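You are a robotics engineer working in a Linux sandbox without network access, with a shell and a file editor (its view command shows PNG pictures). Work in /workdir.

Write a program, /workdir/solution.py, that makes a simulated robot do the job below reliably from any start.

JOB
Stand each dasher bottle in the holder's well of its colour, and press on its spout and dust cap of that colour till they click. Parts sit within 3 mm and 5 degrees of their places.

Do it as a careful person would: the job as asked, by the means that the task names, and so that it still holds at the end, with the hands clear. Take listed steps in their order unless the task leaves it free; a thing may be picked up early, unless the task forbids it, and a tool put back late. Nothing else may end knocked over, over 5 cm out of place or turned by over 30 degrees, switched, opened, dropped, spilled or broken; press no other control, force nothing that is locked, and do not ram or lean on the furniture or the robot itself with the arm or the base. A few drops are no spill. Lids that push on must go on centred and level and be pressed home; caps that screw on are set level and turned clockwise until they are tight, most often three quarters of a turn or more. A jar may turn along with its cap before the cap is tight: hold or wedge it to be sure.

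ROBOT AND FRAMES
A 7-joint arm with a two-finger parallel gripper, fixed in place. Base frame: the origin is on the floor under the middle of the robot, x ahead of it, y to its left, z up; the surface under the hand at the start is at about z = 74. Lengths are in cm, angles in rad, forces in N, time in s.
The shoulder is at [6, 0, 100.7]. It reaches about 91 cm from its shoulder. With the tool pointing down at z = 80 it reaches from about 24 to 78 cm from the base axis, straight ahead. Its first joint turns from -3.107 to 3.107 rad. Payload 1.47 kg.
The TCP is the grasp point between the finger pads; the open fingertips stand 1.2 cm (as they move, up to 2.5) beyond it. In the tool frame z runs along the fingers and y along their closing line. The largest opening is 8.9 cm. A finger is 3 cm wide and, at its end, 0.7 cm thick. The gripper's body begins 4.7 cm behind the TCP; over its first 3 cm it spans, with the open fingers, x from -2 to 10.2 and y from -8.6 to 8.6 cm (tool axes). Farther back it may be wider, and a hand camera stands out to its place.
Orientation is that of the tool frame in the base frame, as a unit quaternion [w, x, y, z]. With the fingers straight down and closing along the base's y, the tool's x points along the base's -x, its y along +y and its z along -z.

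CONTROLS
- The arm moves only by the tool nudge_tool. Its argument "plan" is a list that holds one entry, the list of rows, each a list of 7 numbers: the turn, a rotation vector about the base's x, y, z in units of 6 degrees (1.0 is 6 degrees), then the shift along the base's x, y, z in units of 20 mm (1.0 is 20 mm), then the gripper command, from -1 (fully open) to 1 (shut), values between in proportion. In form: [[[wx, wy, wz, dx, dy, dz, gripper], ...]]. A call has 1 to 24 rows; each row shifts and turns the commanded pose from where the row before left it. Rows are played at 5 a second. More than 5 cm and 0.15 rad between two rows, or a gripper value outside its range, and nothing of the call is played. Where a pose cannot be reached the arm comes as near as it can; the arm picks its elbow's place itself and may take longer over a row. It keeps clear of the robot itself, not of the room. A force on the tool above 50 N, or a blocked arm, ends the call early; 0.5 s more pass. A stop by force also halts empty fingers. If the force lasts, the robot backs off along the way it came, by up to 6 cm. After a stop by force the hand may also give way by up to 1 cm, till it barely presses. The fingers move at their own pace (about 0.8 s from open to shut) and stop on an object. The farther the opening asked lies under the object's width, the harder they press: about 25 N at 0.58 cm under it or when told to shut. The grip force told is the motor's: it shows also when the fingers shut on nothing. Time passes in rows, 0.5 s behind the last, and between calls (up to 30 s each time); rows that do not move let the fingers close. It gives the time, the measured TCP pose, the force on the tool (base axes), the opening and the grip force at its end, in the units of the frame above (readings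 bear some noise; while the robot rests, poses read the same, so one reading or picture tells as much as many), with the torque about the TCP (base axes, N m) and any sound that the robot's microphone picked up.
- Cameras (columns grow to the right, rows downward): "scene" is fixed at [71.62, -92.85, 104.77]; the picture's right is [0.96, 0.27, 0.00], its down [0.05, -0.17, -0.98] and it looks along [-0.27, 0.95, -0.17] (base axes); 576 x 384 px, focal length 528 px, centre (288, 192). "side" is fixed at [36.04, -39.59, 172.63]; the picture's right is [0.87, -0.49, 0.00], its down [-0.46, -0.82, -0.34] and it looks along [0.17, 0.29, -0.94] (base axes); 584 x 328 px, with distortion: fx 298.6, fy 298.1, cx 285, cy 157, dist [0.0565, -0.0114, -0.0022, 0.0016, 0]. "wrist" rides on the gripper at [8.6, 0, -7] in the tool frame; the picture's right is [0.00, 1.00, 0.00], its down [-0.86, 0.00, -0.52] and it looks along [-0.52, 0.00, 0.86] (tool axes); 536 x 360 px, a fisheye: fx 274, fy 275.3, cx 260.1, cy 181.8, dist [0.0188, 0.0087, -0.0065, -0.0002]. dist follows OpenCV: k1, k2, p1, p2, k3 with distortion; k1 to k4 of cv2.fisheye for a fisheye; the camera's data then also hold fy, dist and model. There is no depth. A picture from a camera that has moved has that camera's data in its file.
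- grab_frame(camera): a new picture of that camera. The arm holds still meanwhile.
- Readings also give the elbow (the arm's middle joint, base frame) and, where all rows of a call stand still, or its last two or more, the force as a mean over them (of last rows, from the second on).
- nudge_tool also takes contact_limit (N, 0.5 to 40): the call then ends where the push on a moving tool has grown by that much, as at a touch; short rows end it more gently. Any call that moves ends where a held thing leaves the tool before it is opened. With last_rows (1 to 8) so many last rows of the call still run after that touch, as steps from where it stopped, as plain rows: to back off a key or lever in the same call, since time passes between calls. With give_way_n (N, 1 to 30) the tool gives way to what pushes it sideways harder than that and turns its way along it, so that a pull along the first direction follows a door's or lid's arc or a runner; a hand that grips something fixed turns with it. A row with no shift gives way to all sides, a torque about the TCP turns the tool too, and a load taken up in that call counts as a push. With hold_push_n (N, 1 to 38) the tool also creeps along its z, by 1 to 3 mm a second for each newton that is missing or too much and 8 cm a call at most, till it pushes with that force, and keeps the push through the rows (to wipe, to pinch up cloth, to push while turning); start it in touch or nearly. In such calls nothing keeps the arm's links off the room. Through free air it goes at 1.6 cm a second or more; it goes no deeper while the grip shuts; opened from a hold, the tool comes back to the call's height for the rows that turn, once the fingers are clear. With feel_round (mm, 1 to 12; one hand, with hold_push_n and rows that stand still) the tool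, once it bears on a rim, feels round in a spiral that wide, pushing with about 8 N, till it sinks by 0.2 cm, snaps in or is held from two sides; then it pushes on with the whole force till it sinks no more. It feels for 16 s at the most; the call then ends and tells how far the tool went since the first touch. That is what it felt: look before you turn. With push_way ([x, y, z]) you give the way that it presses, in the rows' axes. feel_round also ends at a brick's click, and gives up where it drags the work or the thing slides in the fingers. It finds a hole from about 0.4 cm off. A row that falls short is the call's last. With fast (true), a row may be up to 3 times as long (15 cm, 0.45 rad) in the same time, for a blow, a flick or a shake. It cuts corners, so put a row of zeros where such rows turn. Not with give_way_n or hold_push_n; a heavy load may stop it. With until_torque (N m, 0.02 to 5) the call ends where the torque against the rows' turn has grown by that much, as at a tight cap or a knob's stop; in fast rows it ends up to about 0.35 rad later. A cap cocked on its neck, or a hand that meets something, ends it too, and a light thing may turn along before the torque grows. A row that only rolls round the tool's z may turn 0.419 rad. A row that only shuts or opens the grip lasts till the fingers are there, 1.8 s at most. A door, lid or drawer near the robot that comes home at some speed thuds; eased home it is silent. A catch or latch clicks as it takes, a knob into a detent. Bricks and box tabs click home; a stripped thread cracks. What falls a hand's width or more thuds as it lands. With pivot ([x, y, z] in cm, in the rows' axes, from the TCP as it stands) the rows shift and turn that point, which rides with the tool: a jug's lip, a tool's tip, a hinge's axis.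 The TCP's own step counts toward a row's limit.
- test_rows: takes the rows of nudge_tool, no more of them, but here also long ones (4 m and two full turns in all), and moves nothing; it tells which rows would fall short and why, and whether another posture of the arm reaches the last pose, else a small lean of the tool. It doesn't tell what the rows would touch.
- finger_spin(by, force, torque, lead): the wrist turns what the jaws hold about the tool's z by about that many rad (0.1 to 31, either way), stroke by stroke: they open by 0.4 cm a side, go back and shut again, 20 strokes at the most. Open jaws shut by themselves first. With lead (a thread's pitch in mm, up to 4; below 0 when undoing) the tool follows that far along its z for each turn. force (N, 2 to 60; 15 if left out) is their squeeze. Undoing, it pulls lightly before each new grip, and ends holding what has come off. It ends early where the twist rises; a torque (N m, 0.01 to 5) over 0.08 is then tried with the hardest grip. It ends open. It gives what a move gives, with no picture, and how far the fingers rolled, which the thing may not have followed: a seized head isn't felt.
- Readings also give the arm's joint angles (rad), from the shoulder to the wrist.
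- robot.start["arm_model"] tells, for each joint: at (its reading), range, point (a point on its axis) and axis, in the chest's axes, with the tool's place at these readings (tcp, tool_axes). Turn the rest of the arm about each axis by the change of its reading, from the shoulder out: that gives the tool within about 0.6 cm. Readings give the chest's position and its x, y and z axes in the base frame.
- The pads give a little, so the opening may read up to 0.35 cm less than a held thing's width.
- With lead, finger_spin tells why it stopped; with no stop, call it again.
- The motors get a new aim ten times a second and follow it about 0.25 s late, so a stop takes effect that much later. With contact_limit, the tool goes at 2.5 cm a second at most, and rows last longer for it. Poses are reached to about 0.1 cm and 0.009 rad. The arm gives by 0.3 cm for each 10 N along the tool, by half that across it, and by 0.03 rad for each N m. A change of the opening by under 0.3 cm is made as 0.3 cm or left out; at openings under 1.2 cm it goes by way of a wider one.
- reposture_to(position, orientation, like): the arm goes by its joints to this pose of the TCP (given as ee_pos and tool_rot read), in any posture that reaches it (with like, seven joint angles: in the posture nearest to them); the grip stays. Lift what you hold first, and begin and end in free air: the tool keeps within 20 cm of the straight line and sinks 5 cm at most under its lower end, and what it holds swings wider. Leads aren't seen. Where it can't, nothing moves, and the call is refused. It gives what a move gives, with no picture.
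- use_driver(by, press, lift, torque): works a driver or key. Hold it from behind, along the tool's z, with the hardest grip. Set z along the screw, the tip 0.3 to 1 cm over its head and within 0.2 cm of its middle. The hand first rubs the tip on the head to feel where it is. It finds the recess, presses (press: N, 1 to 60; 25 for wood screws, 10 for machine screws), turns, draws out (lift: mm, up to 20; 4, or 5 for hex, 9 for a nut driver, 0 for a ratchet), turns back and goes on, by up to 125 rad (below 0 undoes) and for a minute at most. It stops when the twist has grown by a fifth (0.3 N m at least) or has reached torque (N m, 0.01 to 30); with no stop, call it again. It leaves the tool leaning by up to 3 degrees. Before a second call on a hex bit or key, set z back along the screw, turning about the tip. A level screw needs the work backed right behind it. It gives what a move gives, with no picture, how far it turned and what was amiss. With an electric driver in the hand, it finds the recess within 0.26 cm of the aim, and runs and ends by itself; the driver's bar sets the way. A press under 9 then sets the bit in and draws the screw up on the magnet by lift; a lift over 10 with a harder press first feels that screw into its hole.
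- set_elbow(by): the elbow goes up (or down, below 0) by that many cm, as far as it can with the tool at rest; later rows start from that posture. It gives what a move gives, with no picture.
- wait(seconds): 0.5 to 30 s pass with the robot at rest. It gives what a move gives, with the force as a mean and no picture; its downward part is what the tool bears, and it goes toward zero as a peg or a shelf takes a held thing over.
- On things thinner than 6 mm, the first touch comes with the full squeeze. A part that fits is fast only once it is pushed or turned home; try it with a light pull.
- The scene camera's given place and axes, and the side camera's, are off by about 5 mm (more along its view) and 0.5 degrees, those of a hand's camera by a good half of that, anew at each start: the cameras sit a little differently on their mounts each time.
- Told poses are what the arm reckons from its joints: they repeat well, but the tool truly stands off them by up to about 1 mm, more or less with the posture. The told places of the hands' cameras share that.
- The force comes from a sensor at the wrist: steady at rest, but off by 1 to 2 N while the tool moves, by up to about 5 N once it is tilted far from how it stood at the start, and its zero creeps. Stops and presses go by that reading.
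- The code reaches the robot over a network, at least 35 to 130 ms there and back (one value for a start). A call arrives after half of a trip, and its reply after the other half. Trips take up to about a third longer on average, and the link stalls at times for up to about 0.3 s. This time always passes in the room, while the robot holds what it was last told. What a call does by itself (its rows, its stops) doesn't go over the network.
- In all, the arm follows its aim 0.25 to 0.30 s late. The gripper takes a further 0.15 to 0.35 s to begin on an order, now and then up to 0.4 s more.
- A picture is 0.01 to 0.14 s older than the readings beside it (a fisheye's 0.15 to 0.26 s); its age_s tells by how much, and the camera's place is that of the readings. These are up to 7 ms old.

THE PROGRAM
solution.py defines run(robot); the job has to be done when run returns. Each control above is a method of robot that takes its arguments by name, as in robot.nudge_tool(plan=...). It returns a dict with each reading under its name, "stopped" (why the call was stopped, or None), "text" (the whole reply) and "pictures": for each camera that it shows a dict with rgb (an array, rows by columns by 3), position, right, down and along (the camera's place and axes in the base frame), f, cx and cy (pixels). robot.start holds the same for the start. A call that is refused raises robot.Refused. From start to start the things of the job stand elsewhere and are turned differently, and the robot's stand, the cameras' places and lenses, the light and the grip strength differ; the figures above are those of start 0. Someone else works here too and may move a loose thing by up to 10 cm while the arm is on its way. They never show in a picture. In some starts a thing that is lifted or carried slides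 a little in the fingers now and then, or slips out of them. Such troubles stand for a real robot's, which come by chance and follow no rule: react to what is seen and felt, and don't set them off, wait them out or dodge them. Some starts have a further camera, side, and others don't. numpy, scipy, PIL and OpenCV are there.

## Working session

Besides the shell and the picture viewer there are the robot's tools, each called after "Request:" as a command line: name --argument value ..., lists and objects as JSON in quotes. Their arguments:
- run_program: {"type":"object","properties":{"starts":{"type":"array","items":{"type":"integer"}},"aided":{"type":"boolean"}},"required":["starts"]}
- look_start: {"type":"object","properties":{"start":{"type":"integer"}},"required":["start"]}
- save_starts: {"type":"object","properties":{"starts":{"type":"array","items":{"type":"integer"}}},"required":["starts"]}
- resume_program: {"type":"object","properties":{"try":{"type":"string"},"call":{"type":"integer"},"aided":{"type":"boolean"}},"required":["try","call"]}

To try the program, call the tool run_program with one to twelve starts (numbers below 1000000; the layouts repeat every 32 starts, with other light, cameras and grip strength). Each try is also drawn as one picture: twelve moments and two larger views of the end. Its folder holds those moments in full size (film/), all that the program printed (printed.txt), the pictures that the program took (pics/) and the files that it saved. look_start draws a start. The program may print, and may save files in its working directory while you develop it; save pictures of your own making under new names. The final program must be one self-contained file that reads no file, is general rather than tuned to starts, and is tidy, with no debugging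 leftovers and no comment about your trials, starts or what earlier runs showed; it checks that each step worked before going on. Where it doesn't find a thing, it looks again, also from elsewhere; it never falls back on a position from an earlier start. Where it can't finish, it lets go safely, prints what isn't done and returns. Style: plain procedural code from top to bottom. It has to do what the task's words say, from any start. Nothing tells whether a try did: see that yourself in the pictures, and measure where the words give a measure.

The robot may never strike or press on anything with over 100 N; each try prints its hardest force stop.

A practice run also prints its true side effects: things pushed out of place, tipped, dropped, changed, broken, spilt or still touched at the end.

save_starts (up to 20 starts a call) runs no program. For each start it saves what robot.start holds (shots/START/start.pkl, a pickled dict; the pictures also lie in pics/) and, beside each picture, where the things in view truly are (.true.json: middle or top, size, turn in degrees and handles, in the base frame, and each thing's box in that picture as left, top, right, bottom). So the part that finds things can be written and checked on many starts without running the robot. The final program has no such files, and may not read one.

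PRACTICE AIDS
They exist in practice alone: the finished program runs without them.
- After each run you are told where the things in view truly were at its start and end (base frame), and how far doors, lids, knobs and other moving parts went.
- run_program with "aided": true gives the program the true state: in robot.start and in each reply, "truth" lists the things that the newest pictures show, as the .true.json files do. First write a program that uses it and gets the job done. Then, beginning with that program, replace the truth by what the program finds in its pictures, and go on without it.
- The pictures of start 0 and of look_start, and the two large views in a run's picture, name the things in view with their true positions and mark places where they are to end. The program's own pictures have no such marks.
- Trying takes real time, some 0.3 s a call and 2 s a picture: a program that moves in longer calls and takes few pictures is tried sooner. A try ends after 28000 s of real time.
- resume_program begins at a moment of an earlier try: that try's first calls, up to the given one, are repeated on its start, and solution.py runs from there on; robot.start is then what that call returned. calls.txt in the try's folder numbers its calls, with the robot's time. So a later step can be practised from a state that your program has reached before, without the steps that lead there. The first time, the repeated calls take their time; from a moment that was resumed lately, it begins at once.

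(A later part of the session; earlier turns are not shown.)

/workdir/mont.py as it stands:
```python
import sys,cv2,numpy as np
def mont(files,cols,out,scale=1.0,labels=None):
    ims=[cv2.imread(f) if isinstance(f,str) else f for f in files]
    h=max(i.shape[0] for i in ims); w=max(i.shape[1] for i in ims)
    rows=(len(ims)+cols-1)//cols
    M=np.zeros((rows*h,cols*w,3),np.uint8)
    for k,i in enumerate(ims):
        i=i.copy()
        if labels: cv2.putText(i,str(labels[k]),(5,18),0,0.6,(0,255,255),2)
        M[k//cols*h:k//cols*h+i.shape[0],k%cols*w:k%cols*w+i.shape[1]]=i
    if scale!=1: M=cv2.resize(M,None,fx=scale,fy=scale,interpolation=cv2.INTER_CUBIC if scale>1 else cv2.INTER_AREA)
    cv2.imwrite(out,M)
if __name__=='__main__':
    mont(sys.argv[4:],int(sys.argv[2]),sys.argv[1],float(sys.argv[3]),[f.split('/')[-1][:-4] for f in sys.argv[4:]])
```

View /workdir/v/a.png

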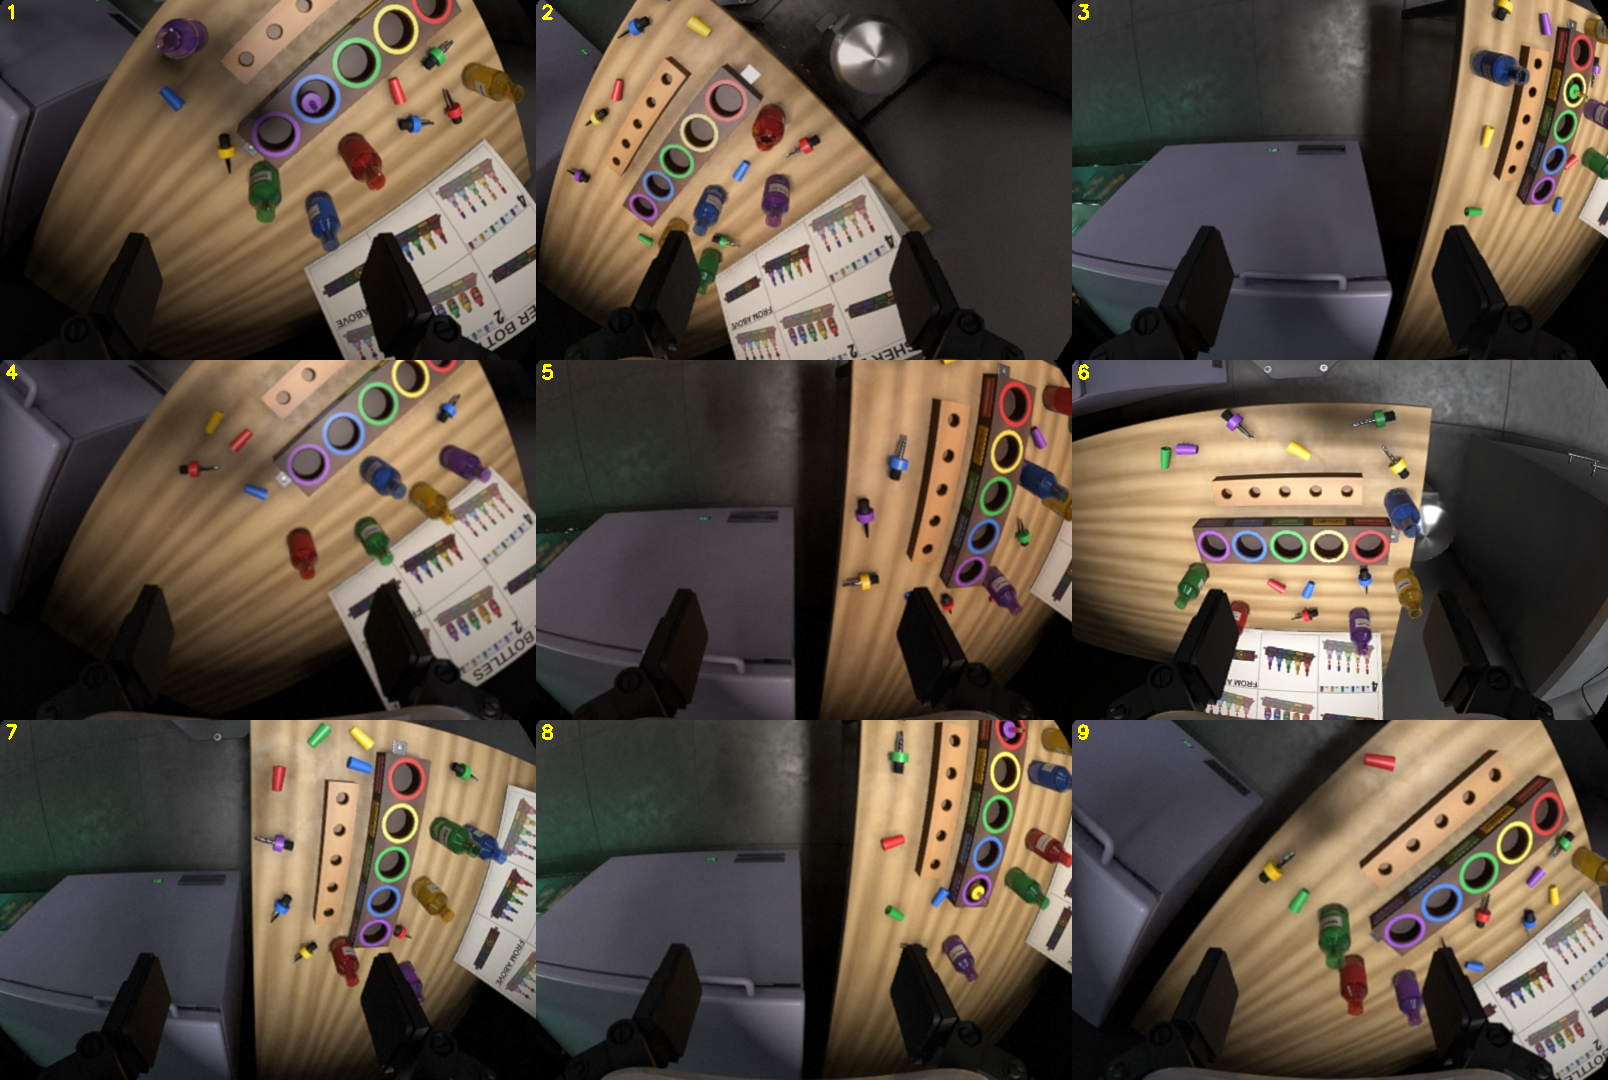

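View /workdir/v/b.png

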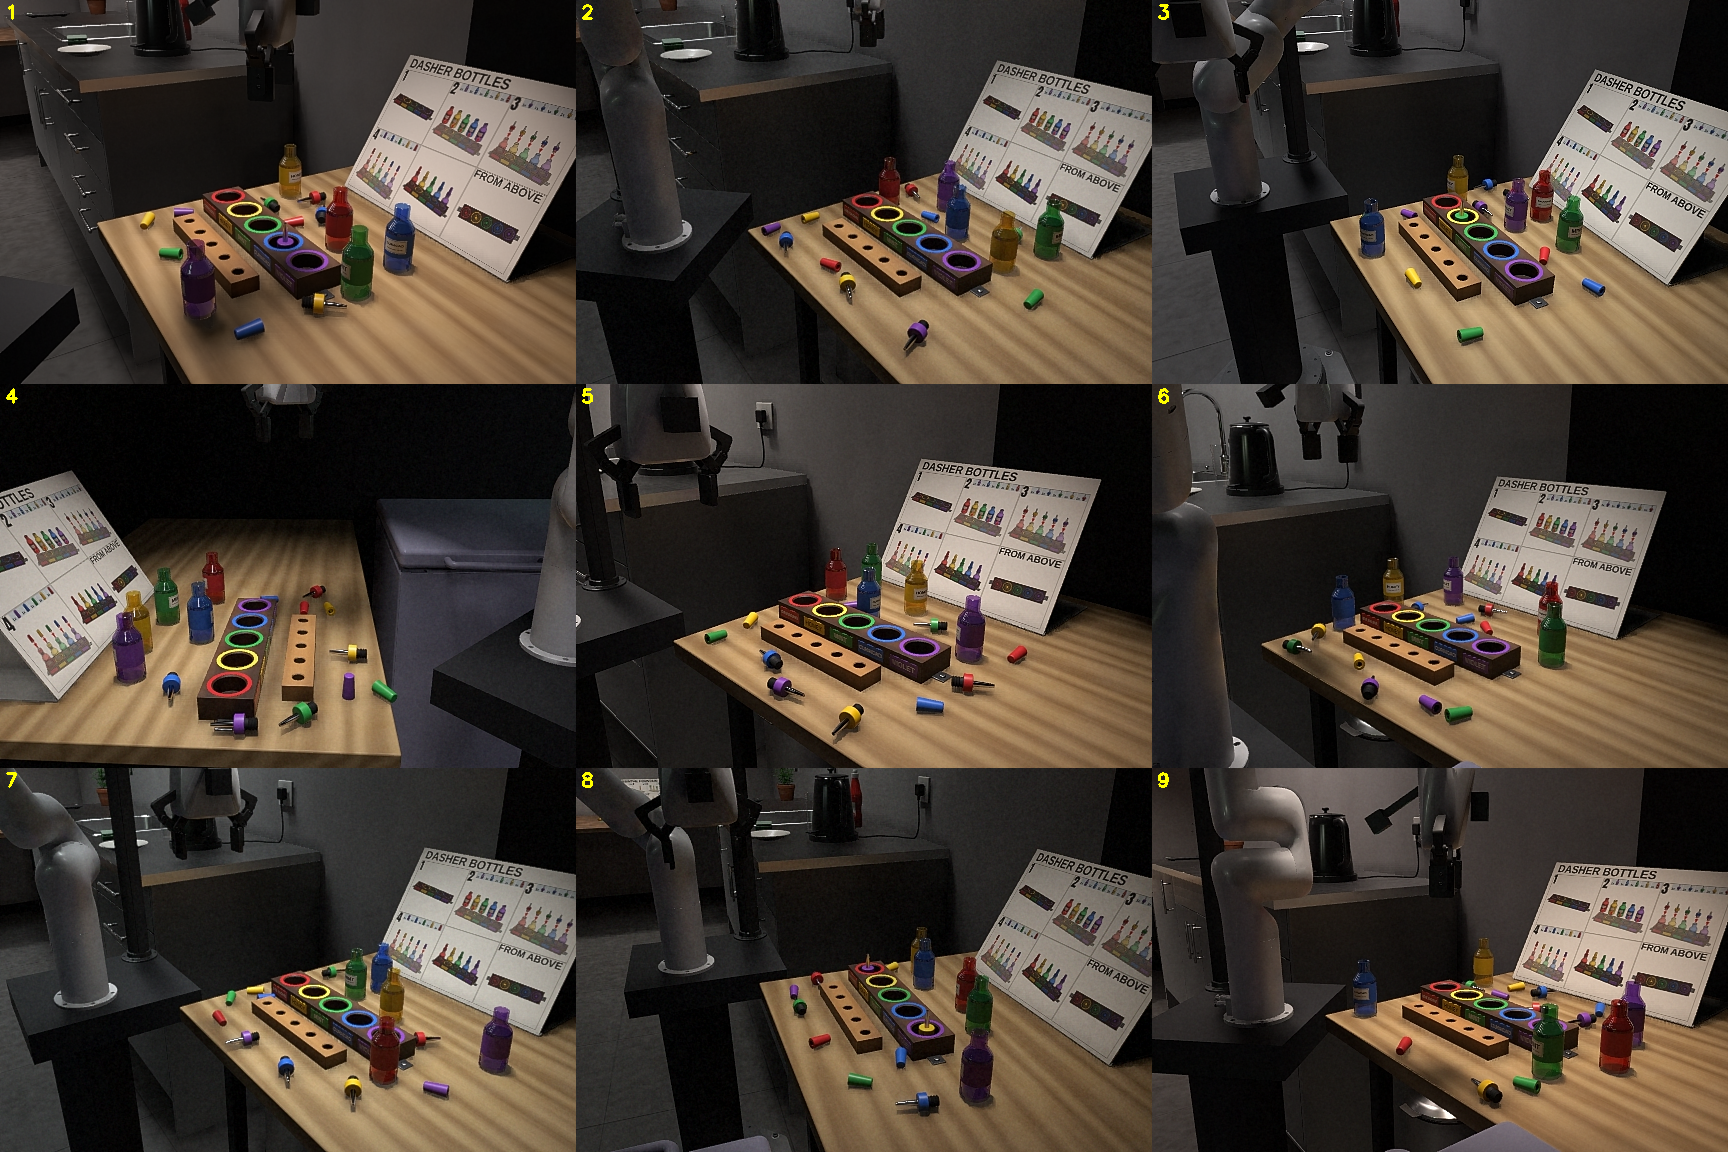

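```bash
cd /workdir; cat > tr.py <<'E'
import json,pickle
def truth(i):
    th={}
    for c in ['scene','wrist','side']:
        try:
            for t in json.load(open(f'/workdir/shots/{i}/pics/000_{c}.true.json'))['things']: th[t['name']]=t
        except Exception as e: pass
    return th
def start(i): return pickle.load(open(f'/workdir/shots/{i}/start.pkl','rb'))
E
python3 - <<'E'
from tr import *
for i in range(20):
    th=truth(i); s=start(i)
    b=th.get('spout block',{})
    print(i,len(th),s['ee_pos'],s['tool_rot'],list(s['pictures']),s['pictures']['wrist']['rgb'].shape,s['pictures']['wrist']['f'], 'block',b.get('centre'),b.get('yaw'),b.get('size'),[n for n in th if not n.endswith(('bottle','spout','cap','block'))])
    for k in ['bottle','spout','cap']:
        print('   ',k,' '.join(f"{t['centre']}{t['tilt']}".replace(' ','') for n,t in th.items() if n.endswith(k)), {tuple(t['size']) for n,t in th.items() if n.endswith(k)})
E
python3 -c "
from mont import mont
mont([f'shots/{i}/pics/000_scene.png' for i in range(10,19)],3,'v/b.png',1,list(range(10,19)))
mont([f'shots/{i}/pics/000_side.png' for i in range(1,10)],3,'v/a.png',1,list(range(1,10)))
"
```

```text
0 16 [41.7, -0.68, 109.1] [0.0, 0.0, 1.0, -0.001] ['scene', 'wrist', 'side'] (360, 536, 3) 274.0 block [46.8, -7.6, 75.3] -45.0 [24.0, 4.5, 2.6] []
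    bottle [57.0,20.8,79.2]0 [35.8,5.4,79.2]0 [54.1,10.1,79.2]0 [62.9,15.6,79.2]0 [69.9,-1.0,79.2]0 {(4.4, 4.4, 10.5)}
    spout [54.5,-22.1,75.3]91 [81.7,-5.7,75.3]91 [67.6,-21.0,75.3]91 [78.3,-8.8,75.3]91 [43.7,-15.1,75.3]91 {(2.6, 2.6, 6.1)}
    cap [51.5,-26.7,74.8]94 [31.5,-1.1,74.8]94 [34.4,-7.7,74.8]94 [46.8,-22.3,74.8]94 [35.9,-13.7,74.8]94 {(1.9, 1.9, 3.6)}
1 16 [44.35, 29.73, 103.89] [0.0, 0.0, 1.0, 0.0] ['scene', 'wrist', 'side'] (360, 536, 3) 274.0 block [32.7, 34.8, 75.3] -45.0 [24.0, 4.5, 2.6] []
    bottle [51.7,43.4,79.2]0 [38.7,62.5,79.2]0 [56.4,30.3,79.2]0 [61.7,39.2,79.2]0 [36.4,21.0,79.2]0 {(4.4, 4.4, 10.5)}
    spout [43.9,58.9,75.3]91 [52.8,25.0,75.3]91 [36.5,54.7,75.3]91 [47.3,53.0,75.3]91 [44.5,36.0,78.1]0 {(2.6, 2.6, 6.1)}
    cap [42.7,48.7,74.8]94 [17.1,42.5,74.8]94 [26.2,33.1,74.8]94 [44.3,17.7,74.8]94 [22.0,47.6,74.8]94 {(1.9, 1.9, 3.6)}
2 16 [43.02, 25.66, 108.56] [0.0, 0.0, 1.0, 0.0] ['scene', 'wrist', 'side'] (360, 536, 3) 274.0 block [46.8, -0.6, 75.3] -45.0 [24.0, 4.5, 2.6] []
    bottle [47.4,21.9,79.2]0 [70.0,1.1,79.2]0 [78.1,7.0,79.2]0 [62.0,10.6,79.2]0 [59.7,22.4,79.2]0 {(4.4, 4.4, 10.5)}
    spout [52.1,26.7,75.3]91 [45.4,-10.7,75.3]91 [73.1,11.5,75.3]91 [31.4,0.5,75.3]91 [57.1,-20.7,75.3]91 {(2.6, 2.6, 6.1)}
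    cap [40.9,-4.4,74.8]94 [32.9,11.7,74.8]94 [74.2,-8.5,74.8]94 [56.5,16.5,74.8]94 [26.7,5.9,74.8]94 {(1.9, 1.9, 3.6)}
3 15 [46.04, -5.22, 107.67] [0.0, 0.001, 1.0, 0.001] ['scene', 'wrist', 'side'] (360, 536, 3) 274.0 block None None None []
    bottle [43.9,54.5,79.2]0 [29.5,42.6,79.2]0 [55.5,52.0,79.2]0 [40.7,18.6,79.2]0 [44.9,47.4,79.2]0 {(4.4, 4.4, 10.5)}
    spout [35.2,54.5,75.3]91 [30.5,20.8,75.3]91 [41.9,36.6,78.1]0 [27.7,50.9,75.3]91 [37.5,44.4,75.3]91 {(2.6, 2.6, 6.1)}
    cap [57.0,45.4,74.8]94 [52.8,21.4,74.8]94 [68.7,23.2,74.8]94 [67.8,47.1,74.8]94 [31.9,29.7,74.8]94 {(1.9, 1.9, 3.6)}
4 16 [47.04, 25.18, 108.68] [-0.001, 0.0, 1.0, -0.001] ['scene', 'wrist', 'side'] (360, 536, 3) 274.0 block [32.7, 34.8, 75.3] -45.0 [24.0, 4.5, 2.6] []
    bottle [62.9,31.7,79.2]0 [53.5,53.1,79.2]0 [60.7,43.7,79.2]0 [49.8,43.0,79.2]0 [46.3,57.9,79.2]0 {(4.4, 4.4, 10.5)}
    spout [50.0,15.4,75.3]91 [27.5,29.1,75.3]91 [20.4,46.6,75.3]91 [37.7,55.7,75.3]91 [24.5,54.0,75.3]91 {(2.6, 2.6, 6.1)}
    cap [45.7,22.0,74.8]94 [42.9,18.0,74.8]94 [16.6,33.2,74.8]94 [54.0,24.1,74.8]94 [20.2,37.0,75.8]0 {(1.9, 1.9, 3.6)}
5 16 [45.66, 7.82, 102.12] [0.0, 0.003, 1.0, 0.001] ['scene', 'wrist', 'side'] (360, 536, 3) 274.0 block [48.5, 27.7, 75.3] 0.0 [24.0, 4.5, 2.6] []
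    bottle [31.6,48.3,79.2]0 [48.3,53.9,79.2]0 [34.1,56.6,79.2]0 [44.9,44.0,79.2]0 [65.9,45.4,79.2]0 {(4.4, 4.4, 10.5)}
    spout [71.9,37.0,75.3]91 [65.1,18.1,75.3]91 [55.7,48.8,75.3]91 [44.8,21.2,75.3]91 [53.8,17.4,75.3]91 {(2.6, 2.6, 6.1)}
    cap [72.0,50.1,74.8]94 [30.3,27.5,74.8]94 [31.4,19.8,74.8]94 [70.4,28.7,74.8]94 [38.6,46.0,74.8]94 {(1.9, 1.9, 3.6)}
6 16 [36.59, 13.89, 108.57] [0.0, 0.0, 1.0, 0.0] ['scene', 'wrist', 'side'] (360, 536, 3) 274.0 block [42.7, 6.5, 75.3] -90.0 [24.0, 4.5, 2.6] []
    bottle [70.1,-6.7,79.2]0 [60.9,27.9,79.2]0 [60.1,-13.7,79.2]0 [45.1,24.5,79.2]0 [71.4,19.6,79.2]0 {(4.4, 4.4, 10.5)}
    spout [71.0,7.8,75.3]91 [38.2,23.3,75.3]91 [31.9,19.9,75.3]91 [61.5,20.2,75.3]91 [32.2,-0.2,75.3]91 {(2.6, 2.6, 6.1)}
    cap [62.9,2.6,74.8]94 [36.8,8.9,74.8]94 [36.3,-14.5,74.8]94 [63.7,9.2,74.8]94 [35.2,-9.7,74.8]94 {(1.9, 1.9, 3.6)}
7 16 [36.4, 16.23, 108.29] [0.0, 0.0, 1.0, -0.001] ['scene', 'wrist', 'side'] (360, 536, 3) 274.0 block [43.5, 27.7, 75.3] 0.0 [24.0, 4.5, 2.6] []
    bottle [62.2,31.8,79.2]0 [49.1,46.1,79.2]0 [37.6,47.0,79.2]0 [38.2,53.7,79.2]0 [70.0,48.8,79.2]0 {(4.4, 4.4, 10.5)}
    spout [59.0,44.4,75.3]91 [63.5,24.4,75.3]91 [27.1,49.9,75.3]91 [53.4,19.3,75.3]91 [41.2,18.0,75.3]91 {(2.6, 2.6, 6.1)}
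    cap [31.6,18.5,74.8]94 [24.8,30.3,74.8]94 [25.2,24.1,74.8]94 [29.0,30.4,74.8]94 [69.6,35.6,74.8]94 {(1.9, 1.9, 3.6)}
8 16 [46.0, 5.62, 106.49] [0.001, 0.003, 1.0, 0.001] ['scene', 'wrist', 'side'] (360, 536, 3) 274.0 block [43.5, 27.7, 75.3] 0.0 [24.0, 4.5, 2.6] []
    bottle [47.4,50.6,79.2]0 [28.3,49.8,79.2]0 [55.6,48.2,79.2]0 [35.1,47.3,79.2]0 [71.4,38.1,79.2]0 {(4.4, 4.4, 10.5)}
    spout [27.0,26.2,75.3]91 [57.4,37.1,78.1]0 [36.8,19.9,75.3]91 [71.7,28.8,75.3]91 [30.1,36.5,78.1]0 {(2.6, 2.6, 6.1)}
    cap [50.3,20.5,74.8]94 [25.4,43.6,74.8]94 [63.6,23.2,74.8]94 [60.1,31.3,74.8]92 [30.3,20.3,74.8]94 {(1.9, 1.9, 3.6)}
9 16 [44.23, -17.86, 101.57] [-0.001, -0.002, 1.0, 0.0] ['scene', 'wrist', 'side'] (360, 536, 3) 274.0 block [43.3, -4.1, 75.3] -45.0 [24.0, 4.5, 2.6] []
    bottle [69.0,-14.4,79.2]0 [47.2,26.6,79.2]0 [58.9,-17.5,79.2]0 [25.8,4.0,79.2]0 [73.0,-4.4,79.2]0 {(4.4, 4.4, 10.5)}
    spout [57.5,6.9,75.3]91 [50.3,-25.3,75.3]91 [45.4,19.4,75.3]91 [60.6,18.2,75.3]91 [65.9,2.0,75.3]91 {(2.6, 2.6, 6.1)}
    cap [36.5,-12.2,74.8]94 [54.5,22.1,74.8]94 [55.8,-22.5,74.8]94 [70.4,9.2,74.8]94 [51.4,15.9,74.8]94 {(1.9, 1.9, 3.6)}
10 16 [17.33, 46.15, 102.71] [0.001, 0.0, 1.0, 0.0] ['scene', 'wrist', 'side'] (360, 536, 3) 274.0 block [32.7, 27.7, 75.3] -45.0 [24.0, 4.5, 2.6] []
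    bottle [42.6,54.9,79.2]0 [53.5,45.5,79.2]0 [50.8,36.2,79.2]0 [47.5,49.1,79.2]0 [61.0,36.6,79.2]0 {(4.4, 4.4, 10.5)}
    spout [32.5,54.5,75.3]91 [52.8,6.8,75.3]91 [49.4,24.8,78.1]0 [17.0,26.4,75.3]91 [36.8,12.4,75.3]91 {(2.6, 2.6, 6.1)}
    cap [56.8,31.0,74.8]94 [45.1,39.9,74.8]94 [62.8,25.0,74.8]94 [25.1,21.7,74.8]94 [58.3,17.8,74.8]94 {(1.9, 1.9, 3.6)}
11 16 [46.45, -2.52, 108.87] [0.0, 0.0, 1.0, -0.001] ['scene', 'wrist', 'side'] (360, 536, 3) 274.0 block [39.7, 20.7, 75.3] -45.0 [24.0, 4.5, 2.6] []
    bottle [72.6,12.6,79.2]0 [57.0,32.8,79.2]0 [54.1,42.3,79.2]0 [47.8,52.1,79.2]0 [42.8,45.4,79.2]0 {(4.4, 4.4, 10.5)}
    spout [29.6,18.1,75.3]91 [53.7,-1.1,75.3]91 [24.0,30.1,75.3]91 [61.1,38.9,75.3]91 [47.0,2.9,75.3]91 {(2.6, 2.6, 6.1)}
    cap [54.1,8.0,74.8]94 [36.6,43.5,74.8]94 [39.5,11.8,74.8]94 [55.1,26.2,74.8]92 [30.0,35.0,74.8]94 {(1.9, 1.9, 3.6)}
12 16 [13.21, 50.58, 107.94] [0.0, 0.001, 1.0, 0.0] ['scene', 'wrist', 'side'] (360, 536, 3) 274.0 block [28.5, 37.7, 75.3] 0.0 [24.0, 4.5, 2.6] []
    bottle [48.9,62.5,79.2]0 [11.1,65.7,79.2]0 [31.0,59.8,79.2]0 [20.9,59.8,79.2]0 [12.0,55.3,79.2]0 {(4.4, 4.4, 10.5)}
    spout [22.4,52.3,75.3]91 [40.4,60.5,75.3]91 [49.3,51.7,75.3]91 [24.8,29.6,75.3]91 [42.8,40.5,75.3]91 {(2.6, 2.6, 6.1)}
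    cap [32.0,31.7,74.8]94 [17.5,27.5,74.8]94 [51.1,55.6,74.8]92 [41.5,31.1,74.8]94 [11.1,33.6,74.8]94 {(1.9, 1.9, 3.6)}
13 16 [41.54, -20.4, 103.49] [0.0, 0.0, 1.0, 0.0] ['scene', 'wrist', 'side'] (360, 536, 3) 274.0 block [50.3, -4.1, 75.3] -45.0 [24.0, 4.5, 2.6] []
    bottle [72.1,11.1,79.2]0 [40.4,13.4,79.2]0 [83.1,-2.5,79.2]0 [62.9,13.5,79.2]0 [70.5,0.2,79.2]0 {(4.4, 4.4, 10.5)}
    spout [57.1,-24.0,75.3]91 [67.9,-21.9,75.3]91 [49.5,-15.1,75.3]91 [64.7,24.5,75.3]91 [79.6,7.2,75.3]91 {(2.6, 2.6, 6.1)}
    cap [36.0,-3.3,74.8]94 [40.1,-8.3,74.8]94 [72.5,-7.9,74.8]94 [60.1,-16.9,74.8]94 [34.2,5.3,74.8]94 {(1.9, 1.9, 3.6)}
14 15 [24.69, 26.44, 107.45] [0.0, 0.001, 1.0, 0.0] ['scene', 'wrist', 'side'] (360, 536, 3) 274.0 block None None None []
    bottle [39.1,8.3,79.2]0 [62.5,6.4,79.2]0 [54.1,-19.6,79.2]0 [83.3,-6.6,79.2]0 [56.7,15.8,79.2]0 {(4.4, 4.4, 10.5)}
    spout [37.5,-4.9,75.3]91 [67.7,14.7,75.3]91 [32.4,3.7,75.3]91 [63.5,-11.8,75.3]91 [75.9,-1.1,75.3]91 {(2.6, 2.6, 6.1)}
    cap [55.7,23.4,74.8]94 [45.1,-7.5,74.8]94 [72.1,-8.8,75.0]89 [66.4,-20.1,74.8]94 [51.1,-12.8,74.8]94 {(1.9, 1.9, 3.6)}
15 15 [6.97, 45.02, 108.26] [0.0, 0.0, 1.0, 0.0] ['scene', 'wrist', 'side'] (360, 536, 3) 274.0 block None None None []
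    bottle [49.4,34.4,79.2]0 [22.0,59.7,79.2]0 [66.4,53.6,79.2]0 [26.2,68.9,79.2]0 [37.6,67.6,79.2]0 {(4.4, 4.4, 10.5)}
    spout [19.7,49.0,75.3]91 [53.9,70.4,75.3]91 [21.7,40.9,75.3]91 [32.9,43.9,77.9]0 [29.0,35.6,75.3]91 {(2.6, 2.6, 6.1)}
    cap [39.1,58.8,74.8]94 [41.6,36.9,74.8]94 [58.6,48.4,74.8]92 [56.3,46.2,74.8]94 [62.6,42.4,74.8]94 {(1.9, 1.9, 3.6)}
16 16 [46.0, 5.14, 100.34] [0.0, 0.0, 1.0, 0.0] ['scene', 'wrist', 'side'] (360, 536, 3) 274.0 block [46.8, -7.6, 75.3] -45.0 [24.0, 4.5, 2.6] []
    bottle [62.2,-27.5,79.2]0 [34.1,5.0,79.2]0 [56.0,18.3,79.2]0 [71.4,2.6,79.2]0 [79.9,-17.6,79.2]0 {(4.4, 4.4, 10.5)}
    spout [38.3,12.5,75.3]91 [69.7,-21.5,75.3]91 [57.3,5.0,75.3]91 [79.5,-3.0,75.3]91 [63.5,11.0,75.3]91 {(2.6, 2.6, 6.1)}
    cap [48.1,-19.5,74.8]94 [57.6,-19.0,74.8]94 [55.3,-24.1,74.8]94 [45.4,-15.6,74.8]94 [35.2,-7.6,74.8]94 {(1.9, 1.9, 3.6)}
17 16 [3.13, 46.0, 100.12] [0.0, 0.0, 1.0, 0.0] ['scene', 'wrist', 'side'] (360, 536, 3) 274.0 block [32.7, 41.9, 75.3] -45.0 [24.0, 4.5, 2.6] []
    bottle [65.6,43.6,79.2]0 [41.1,68.7,79.2]0 [50.4,26.2,79.2]0 [50.7,50.8,79.2]0 [56.8,54.9,79.2]0 {(4.4, 4.4, 10.5)}
    spout [34.4,54.0,78.1]0 [22.0,36.8,75.3]91 [43.1,54.4,75.3]91 [54.9,33.4,75.3]91 [25.2,63.4,75.3]91 {(2.6, 2.6, 6.1)}
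    cap [35.7,30.2,74.8]94 [32.6,67.2,74.8]94 [28.3,34.0,74.8]94 [16.9,46.7,74.8]94 [42.7,27.5,74.8]94 {(1.9, 1.9, 3.6)}
18 16 [45.66, 13.08, 101.55] [0.0, 0.001, 1.0, 0.0] ['scene', 'wrist', 'side'] (360, 536, 3) 274.0 block [48.5, 22.7, 75.3] 0.0 [24.0, 4.5, 2.6] []
    bottle [55.2,51.2,79.2]0 [47.4,45.8,79.2]0 [56.5,38.3,79.2]0 [44.7,38.6,79.2]0 [70.7,40.2,79.2]0 {(4.4, 4.4, 10.5)}
    spout [56.7,16.7,75.3]91 [36.1,47.0,75.3]91 [39.9,11.6,75.3]91 [29.6,27.7,75.3]91 [67.1,14.3,75.3]91 {(2.6, 2.6, 6.1)}
    cap [65.6,20.3,74.8]94 [49.9,17.6,74.8]94 [27.5,19.9,74.8]94 [30.5,15.4,74.8]94 [55.4,12.4,74.8]92 {(1.9, 1.9, 3.6)}
19 16 [38.25, 8.91, 104.71] [0.001, 0.0, 1.0, 0.001] ['scene', 'wrist', 'side'] (360, 536, 3) 274.0 block [43.5, 27.7, 75.3] 0.0 [24.0, 4.5, 2.6] []
    bottle [53.1,56.0,79.2]0 [27.9,54.5,79.2]0 [38.5,55.3,79.2]0 [42.0,20.1,79.2]0 [63.6,54.5,79.2]0 {(4.4, 4.4, 10.5)}
    spout [51.4,42.4,75.3]91 [68.4,39.3,75.3]91 [21.5,36.0,75.3]91 [31.7,45.7,75.3]91 [48.5,20.8,75.3]91 {(2.6, 2.6, 6.1)}
    cap [32.7,19.0,74.8]94 [26.4,22.5,74.8]94 [42.3,49.2,74.8]94 [59.2,18.4,74.8]94 [26.2,27.8,74.8]94 {(1.9, 1.9, 3.6)}
```

View /workdir/v/b.png

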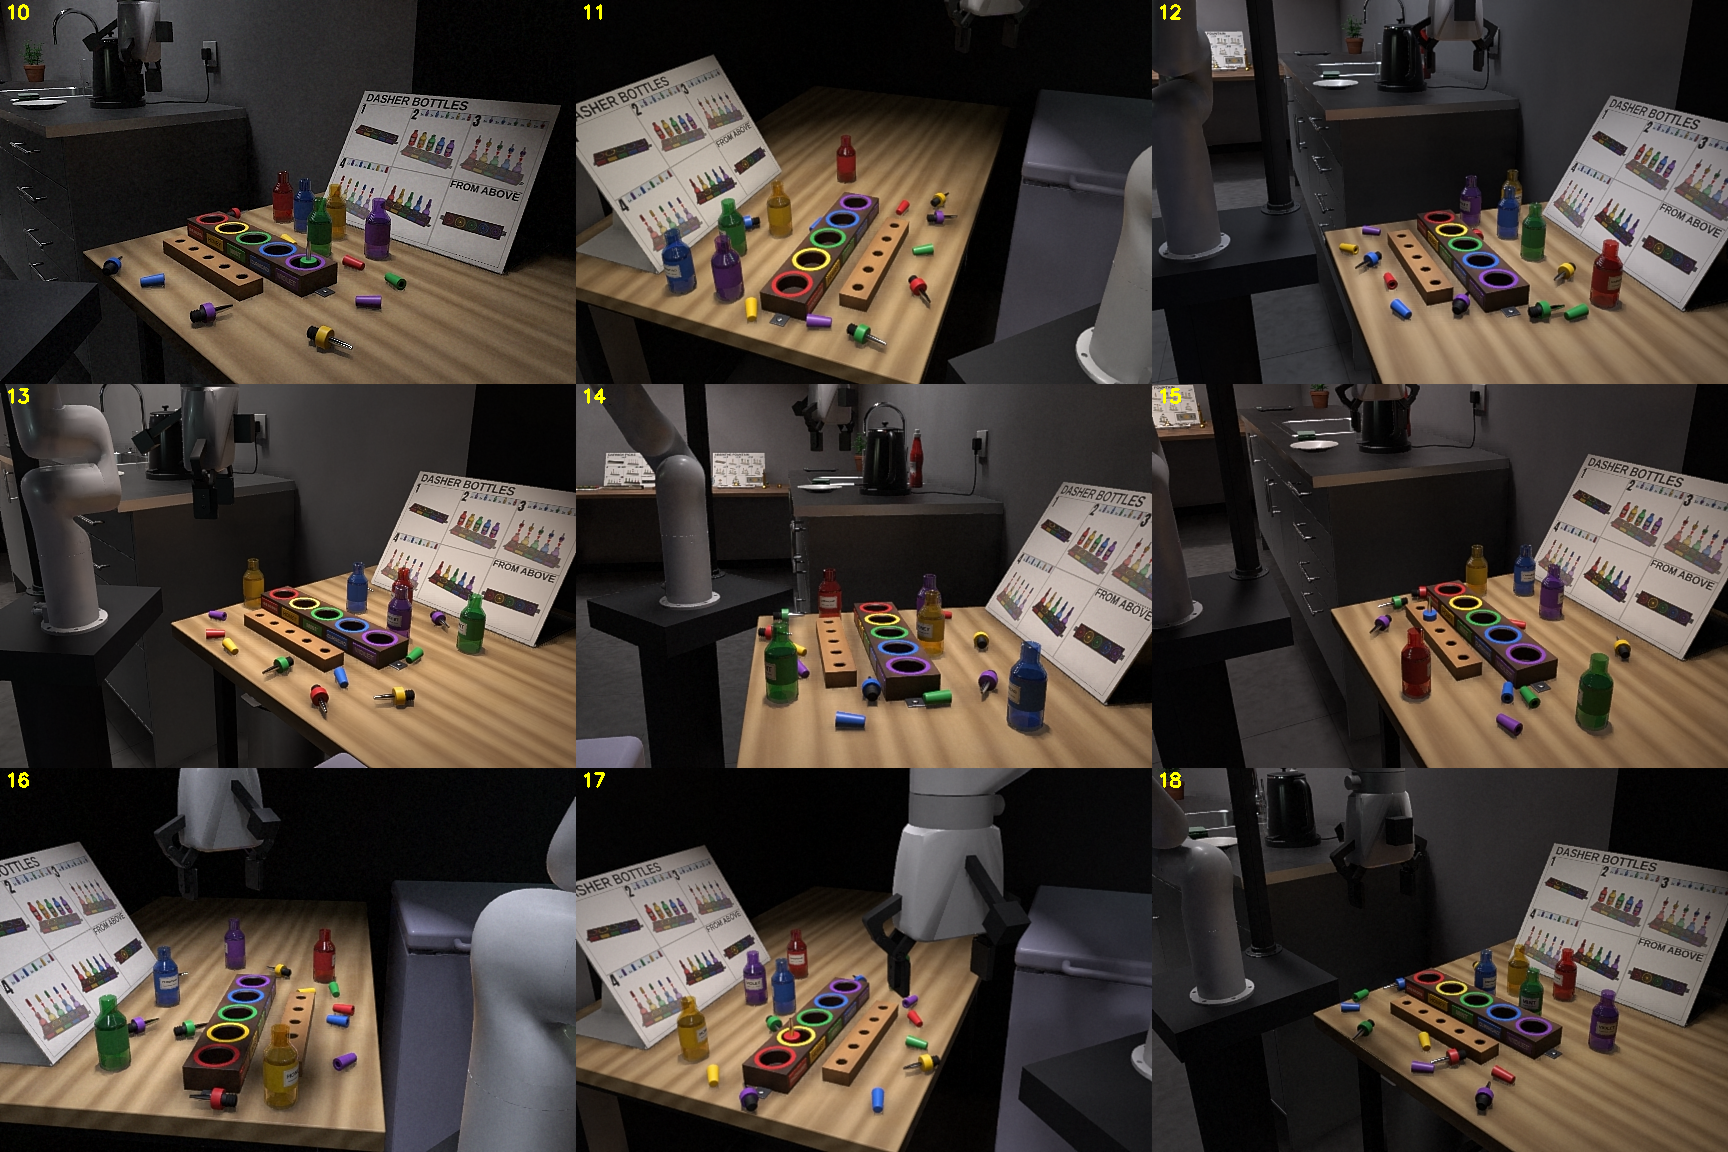

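```bash
cd /workdir; cat > solution.py <<'E'
import numpy as np, time, pickle, cv2
from scipy.spatial.transform import Rotation as Rot

def pose(r):
    w,x,y,z=r['tool_rot']
    return np.array(r['ee_pos'],float), Rot.from_quat([x,y,z,w]).as_matrix()

def tool(yaw,tilt=0.0):
    R=np.diag([-1.,1,-1])
    return Rot.from_euler('z',yaw,degrees=True).as_matrix()@Rot.from_euler('y',-tilt,degrees=True).as_matrix()@R

def run(robot):
    log=[]
    st={'r':robot.start}
    def go(p,R,g=-1,**kw):
        p0,R0=pose(st['r'])
        d=np.array(p)-p0; w=Rot.from_matrix(R@R0.T).as_rotvec()
        n=int(max(1,np.ceil(np.linalg.norm(d)/3),np.ceil(np.linalg.norm(w)/0.14)))
        row=list(w/n/np.radians(6))+list(d/n/2)+[g]
        t=time.time()
        while n>0:
            k=min(n,24); n-=k
            r=robot.nudge_tool(plan=[[row]*k],**kw)
        st['r']=r
        print('GO',np.round(p,2),'real',round(time.time()-t,2),list(r.keys()),list(r['pictures']))
        print(r['text'])
        return r
    def shot(cam='wrist'):
        t=time.time()
        r=robot.grab_frame(camera=cam)
        print('SHOT real',round(time.time()-t,2),list(r.keys()))
        print(r['text'])
        log.append(r)
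        return r
    print([a for a in dir(robot) if not a.startswith('_')])
    print(robot.start.get('truth'))
    go([50,-22,90],tool(0)); shot()
    go([54.5,-22.1,80],tool(0)); shot()
    go([51.5,-26.7,79],tool(0)); shot()
    go([51.5,-26.7,79],tool(0),g=0.3); shot(); shot('scene')
    go([51.5,-26.7,79],tool(0),g=1); shot(); shot('scene')
    go([46,-8,90],tool(0)); shot()
    go([55,-2,90],tool(0)); shot()
    go([55,-2,100],tool(45,30)); shot(); shot('scene')
    go([50,-5,90],tool(45,80)); shot(); shot('scene'); shot('side')
    print(robot.test_rows(plan=[[[0,0,0,25,0,0,-1]]]))
    pickle.dump(log,open('log.pkl','wb'))
E
```

```text
(no output)
```

Request:
run_program --starts '[0]' --aided true

```text
start 0: the program ran to its end; ended at 15 s after 24 calls; force stops 0; side effects: none; picture: runs/003_start0/film.png
truly, at the start (base frame, cm): red dasher bottle middle [57.0, 20.8, 79.2], turned 177.0 degrees; yellow dasher bottle middle [35.8, 5.4, 79.2], turned 53.0 degrees; green dasher bottle middle [54.1, 10.1, 79.2], turned -30.0 degrees; blue dasher bottle middle [62.9, 15.6, 79.2], turned -136.0 degrees; purple dasher bottle middle [69.9, -1.0, 79.2], turned -55.0 degrees; red spout middle [54.5, -22.1, 75.3], turned -137.0 degrees; red dust cap middle [51.5, -26.7, 74.8], turned 88.0 degrees; yellow spout middle [81.7, -5.7, 75.3], turned -121.0 degrees; yellow dust cap middle [31.5, -1.1, 74.8], turned 70.0 degrees; green spout middle [67.6, -21.0, 75.3], turned -148.0 degrees; green dust cap middle [34.4, -7.7, 74.8], turned 170.0 degrees; blue spout middle [78.3, -8.8, 75.3], turned -8.0 degrees; blue dust cap middle [46.8, -22.3, 74.8], turned -58.0 degrees; purple spout middle [43.7, -15.1, 75.3], turned 154.0 degrees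; purple dust cap middle [35.9, -13.7, 74.8], turned -78.0 degrees; spout block middle [46.8, -7.6, 75.3], turned -45.0 degrees
truly, at the end (base frame, cm): red dasher bottle middle [57.0, 20.8, 79.2], turned 177.0 degrees; yellow dasher bottle middle [35.8, 5.4, 79.2], turned 53.0 degrees; green dasher bottle middle [54.1, 10.1, 79.2], turned -30.0 degrees; blue dasher bottle middle [62.9, 15.6, 79.2], turned -136.0 degrees; purple dasher bottle middle [69.9, -1.0, 79.2], turned -55.0 degrees; red spout middle [54.5, -22.1, 75.3], turned -137.0 degrees; red dust cap middle [51.5, -26.7, 74.8], turned 88.0 degrees; yellow spout middle [81.7, -5.7, 75.3], turned -121.0 degrees; yellow dust cap middle [31.5, -1.1, 74.8], turned 70.0 degrees; green spout middle [67.6, -21.0, 75.3], turned -148.0 degrees; green dust cap middle [34.4, -7.7, 74.8], turned 170.0 degrees; blue spout middle [78.3, -8.8, 75.3], turned -8.0 degrees; blue dust cap middle [46.8, -22.3, 74.8], turned -58.0 degrees; purple spout middle [43.7, -15.1, 75.3], turned 154.0 degrees; purple dust cap middle [35.9, -13.7, 74.8], turned -78.0 degrees; spout block middle [46.8, -7.6, 75.3], turned -45.0 degrees
1 is at the shoulder); short by 48.9 cm and 0.017 rad; no clear posture reaches the last pose from here)', 'would fall short': 'row 1 (row 1: joint 2, 7 at its end (1 is at the shoulder); short by 48.9 cm and 0.017 rad; no clear posture reaches the last pose from here)', 'truth': [{'name': 'red dasher bottle', 'centre': [57.0, 20.8, 79.2], 'size': [4.4, 4.4, 10.5], 'yaw': 177.0, 'tilt': 0, 'foot_top_z': [74.0, 84.5]}, {'name': 'yellow dasher bottle', 'centre': [35.8, 5.4, 79.2], 'size': [4.4, 4.4, 10.5], 'yaw': 53.0, 'tilt': 0, 'foot_top_z': [74.0, 84.5]}, {'name': 'green dasher bottle', 'centre':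 [54.1, 10.1, 79.2], 'size': [4.4, 4.4, 10.5], 'yaw': -30.0, 'tilt': 0, 'foot_top_z': [74.0, 84.5]}, {'name': 'blue dasher bottle', 'centre': [62.9, 15.6, 79.2], 'size': [4.4, 4.4, 10.5], 'yaw': -136.0, 'tilt': 0, 'foot_top_z': [74.0, 84.5]}, {'name': 'purple dasher bottle', 'centre': [69.9, -1.0, 79.2], 'size': [4.4, 4.4, 10.5], 'yaw': -55.0, 'tilt': 0, 'foot_top_z': [74.0, 84.5]}, {'name': 'red spout', 'centre': [54.5, -22.1, 75.3], 'size': [2.6, 2.6, 6.1], 'yaw': -137.0, 'tilt': 91, 'foot_top_z': [73.7, 76.8]}, {'name': 'red dust cap', 'centre': [51.5, -26.7, 74.8], 'size': [1.9, 1.9, 3.6], 'yaw': 88.0, 'tilt': 94, 'foot_top_z': [73.8, 75.9]}, {'name': 'yellow spout', 'centre': [81.7, -5.7, 75.3], 'size': [2.6, 2.6, 6.1], 'yaw': -121.0, 'tilt': 91, 'foot_top_z': [73.4, 77.2]}, {'name': 'yellow dust cap', 'centre': [31.5, -1.1, 74.8], 'size': [1.9, 1.9, 3.6], 'yaw': 70.0, 'tilt': 94, 'foot_top_z': [73.8, 75.9]}, {'name': 'green spout', 'centre': [67.6, -21.0, 75.3], 'size': [2.6, 2.6, 6.1], 'yaw': -148.0, 'tilt': 91, 'foot_top_z': [73.7, 76.8]}, {'name': 'green dust cap', 'centre': [34.4, -7.7, 74.8], 'size': [1.9, 1.9, 3.6], 'yaw': 170.0, 'tilt': 94, 'foot_top_z': [73.8, 75.9]}, {'name': 'blue spout', 'centre': [78.3, -8.8, 75.3], 'size': [2.6, 2.6, 6.1], 'yaw': -8.0, 'tilt': 91, 'foot_top_z': [73.7, 76.8]}, {'name': 'blue dust cap', 'centre': [46.8, -22.3, 74.8], 'size': [1.9, 1.9, 3.6], 'yaw': -58.0, 'tilt': 94, 'foot_top_z': [73.8, 75.9]}, {'name': 'purple spout', 'centre': [43.7, -15.1, 75.3], 'size': [2.6, 2.6, 6.1], 'yaw': 154.0, 'tilt': 91, 'foot_top_z': [73.7, 76.8]}, {'name': 'purple dust cap', 'centre': [35.9, -13.7, 74.8], 'size': [1.9, 1.9, 3.6], 'yaw': -78.0, 'tilt': 94, 'foot_top_z': [73.8, 75.9]}, {'name': 'spout block', 'centre': [46.8, -7.6, 75.3], 'size':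 [24.0, 4.5, 2.6], 'yaw': -45.0, 'tilt': 0, 'foot_top_z': [74.0, 76.6]}], 'pictures': {}}
```

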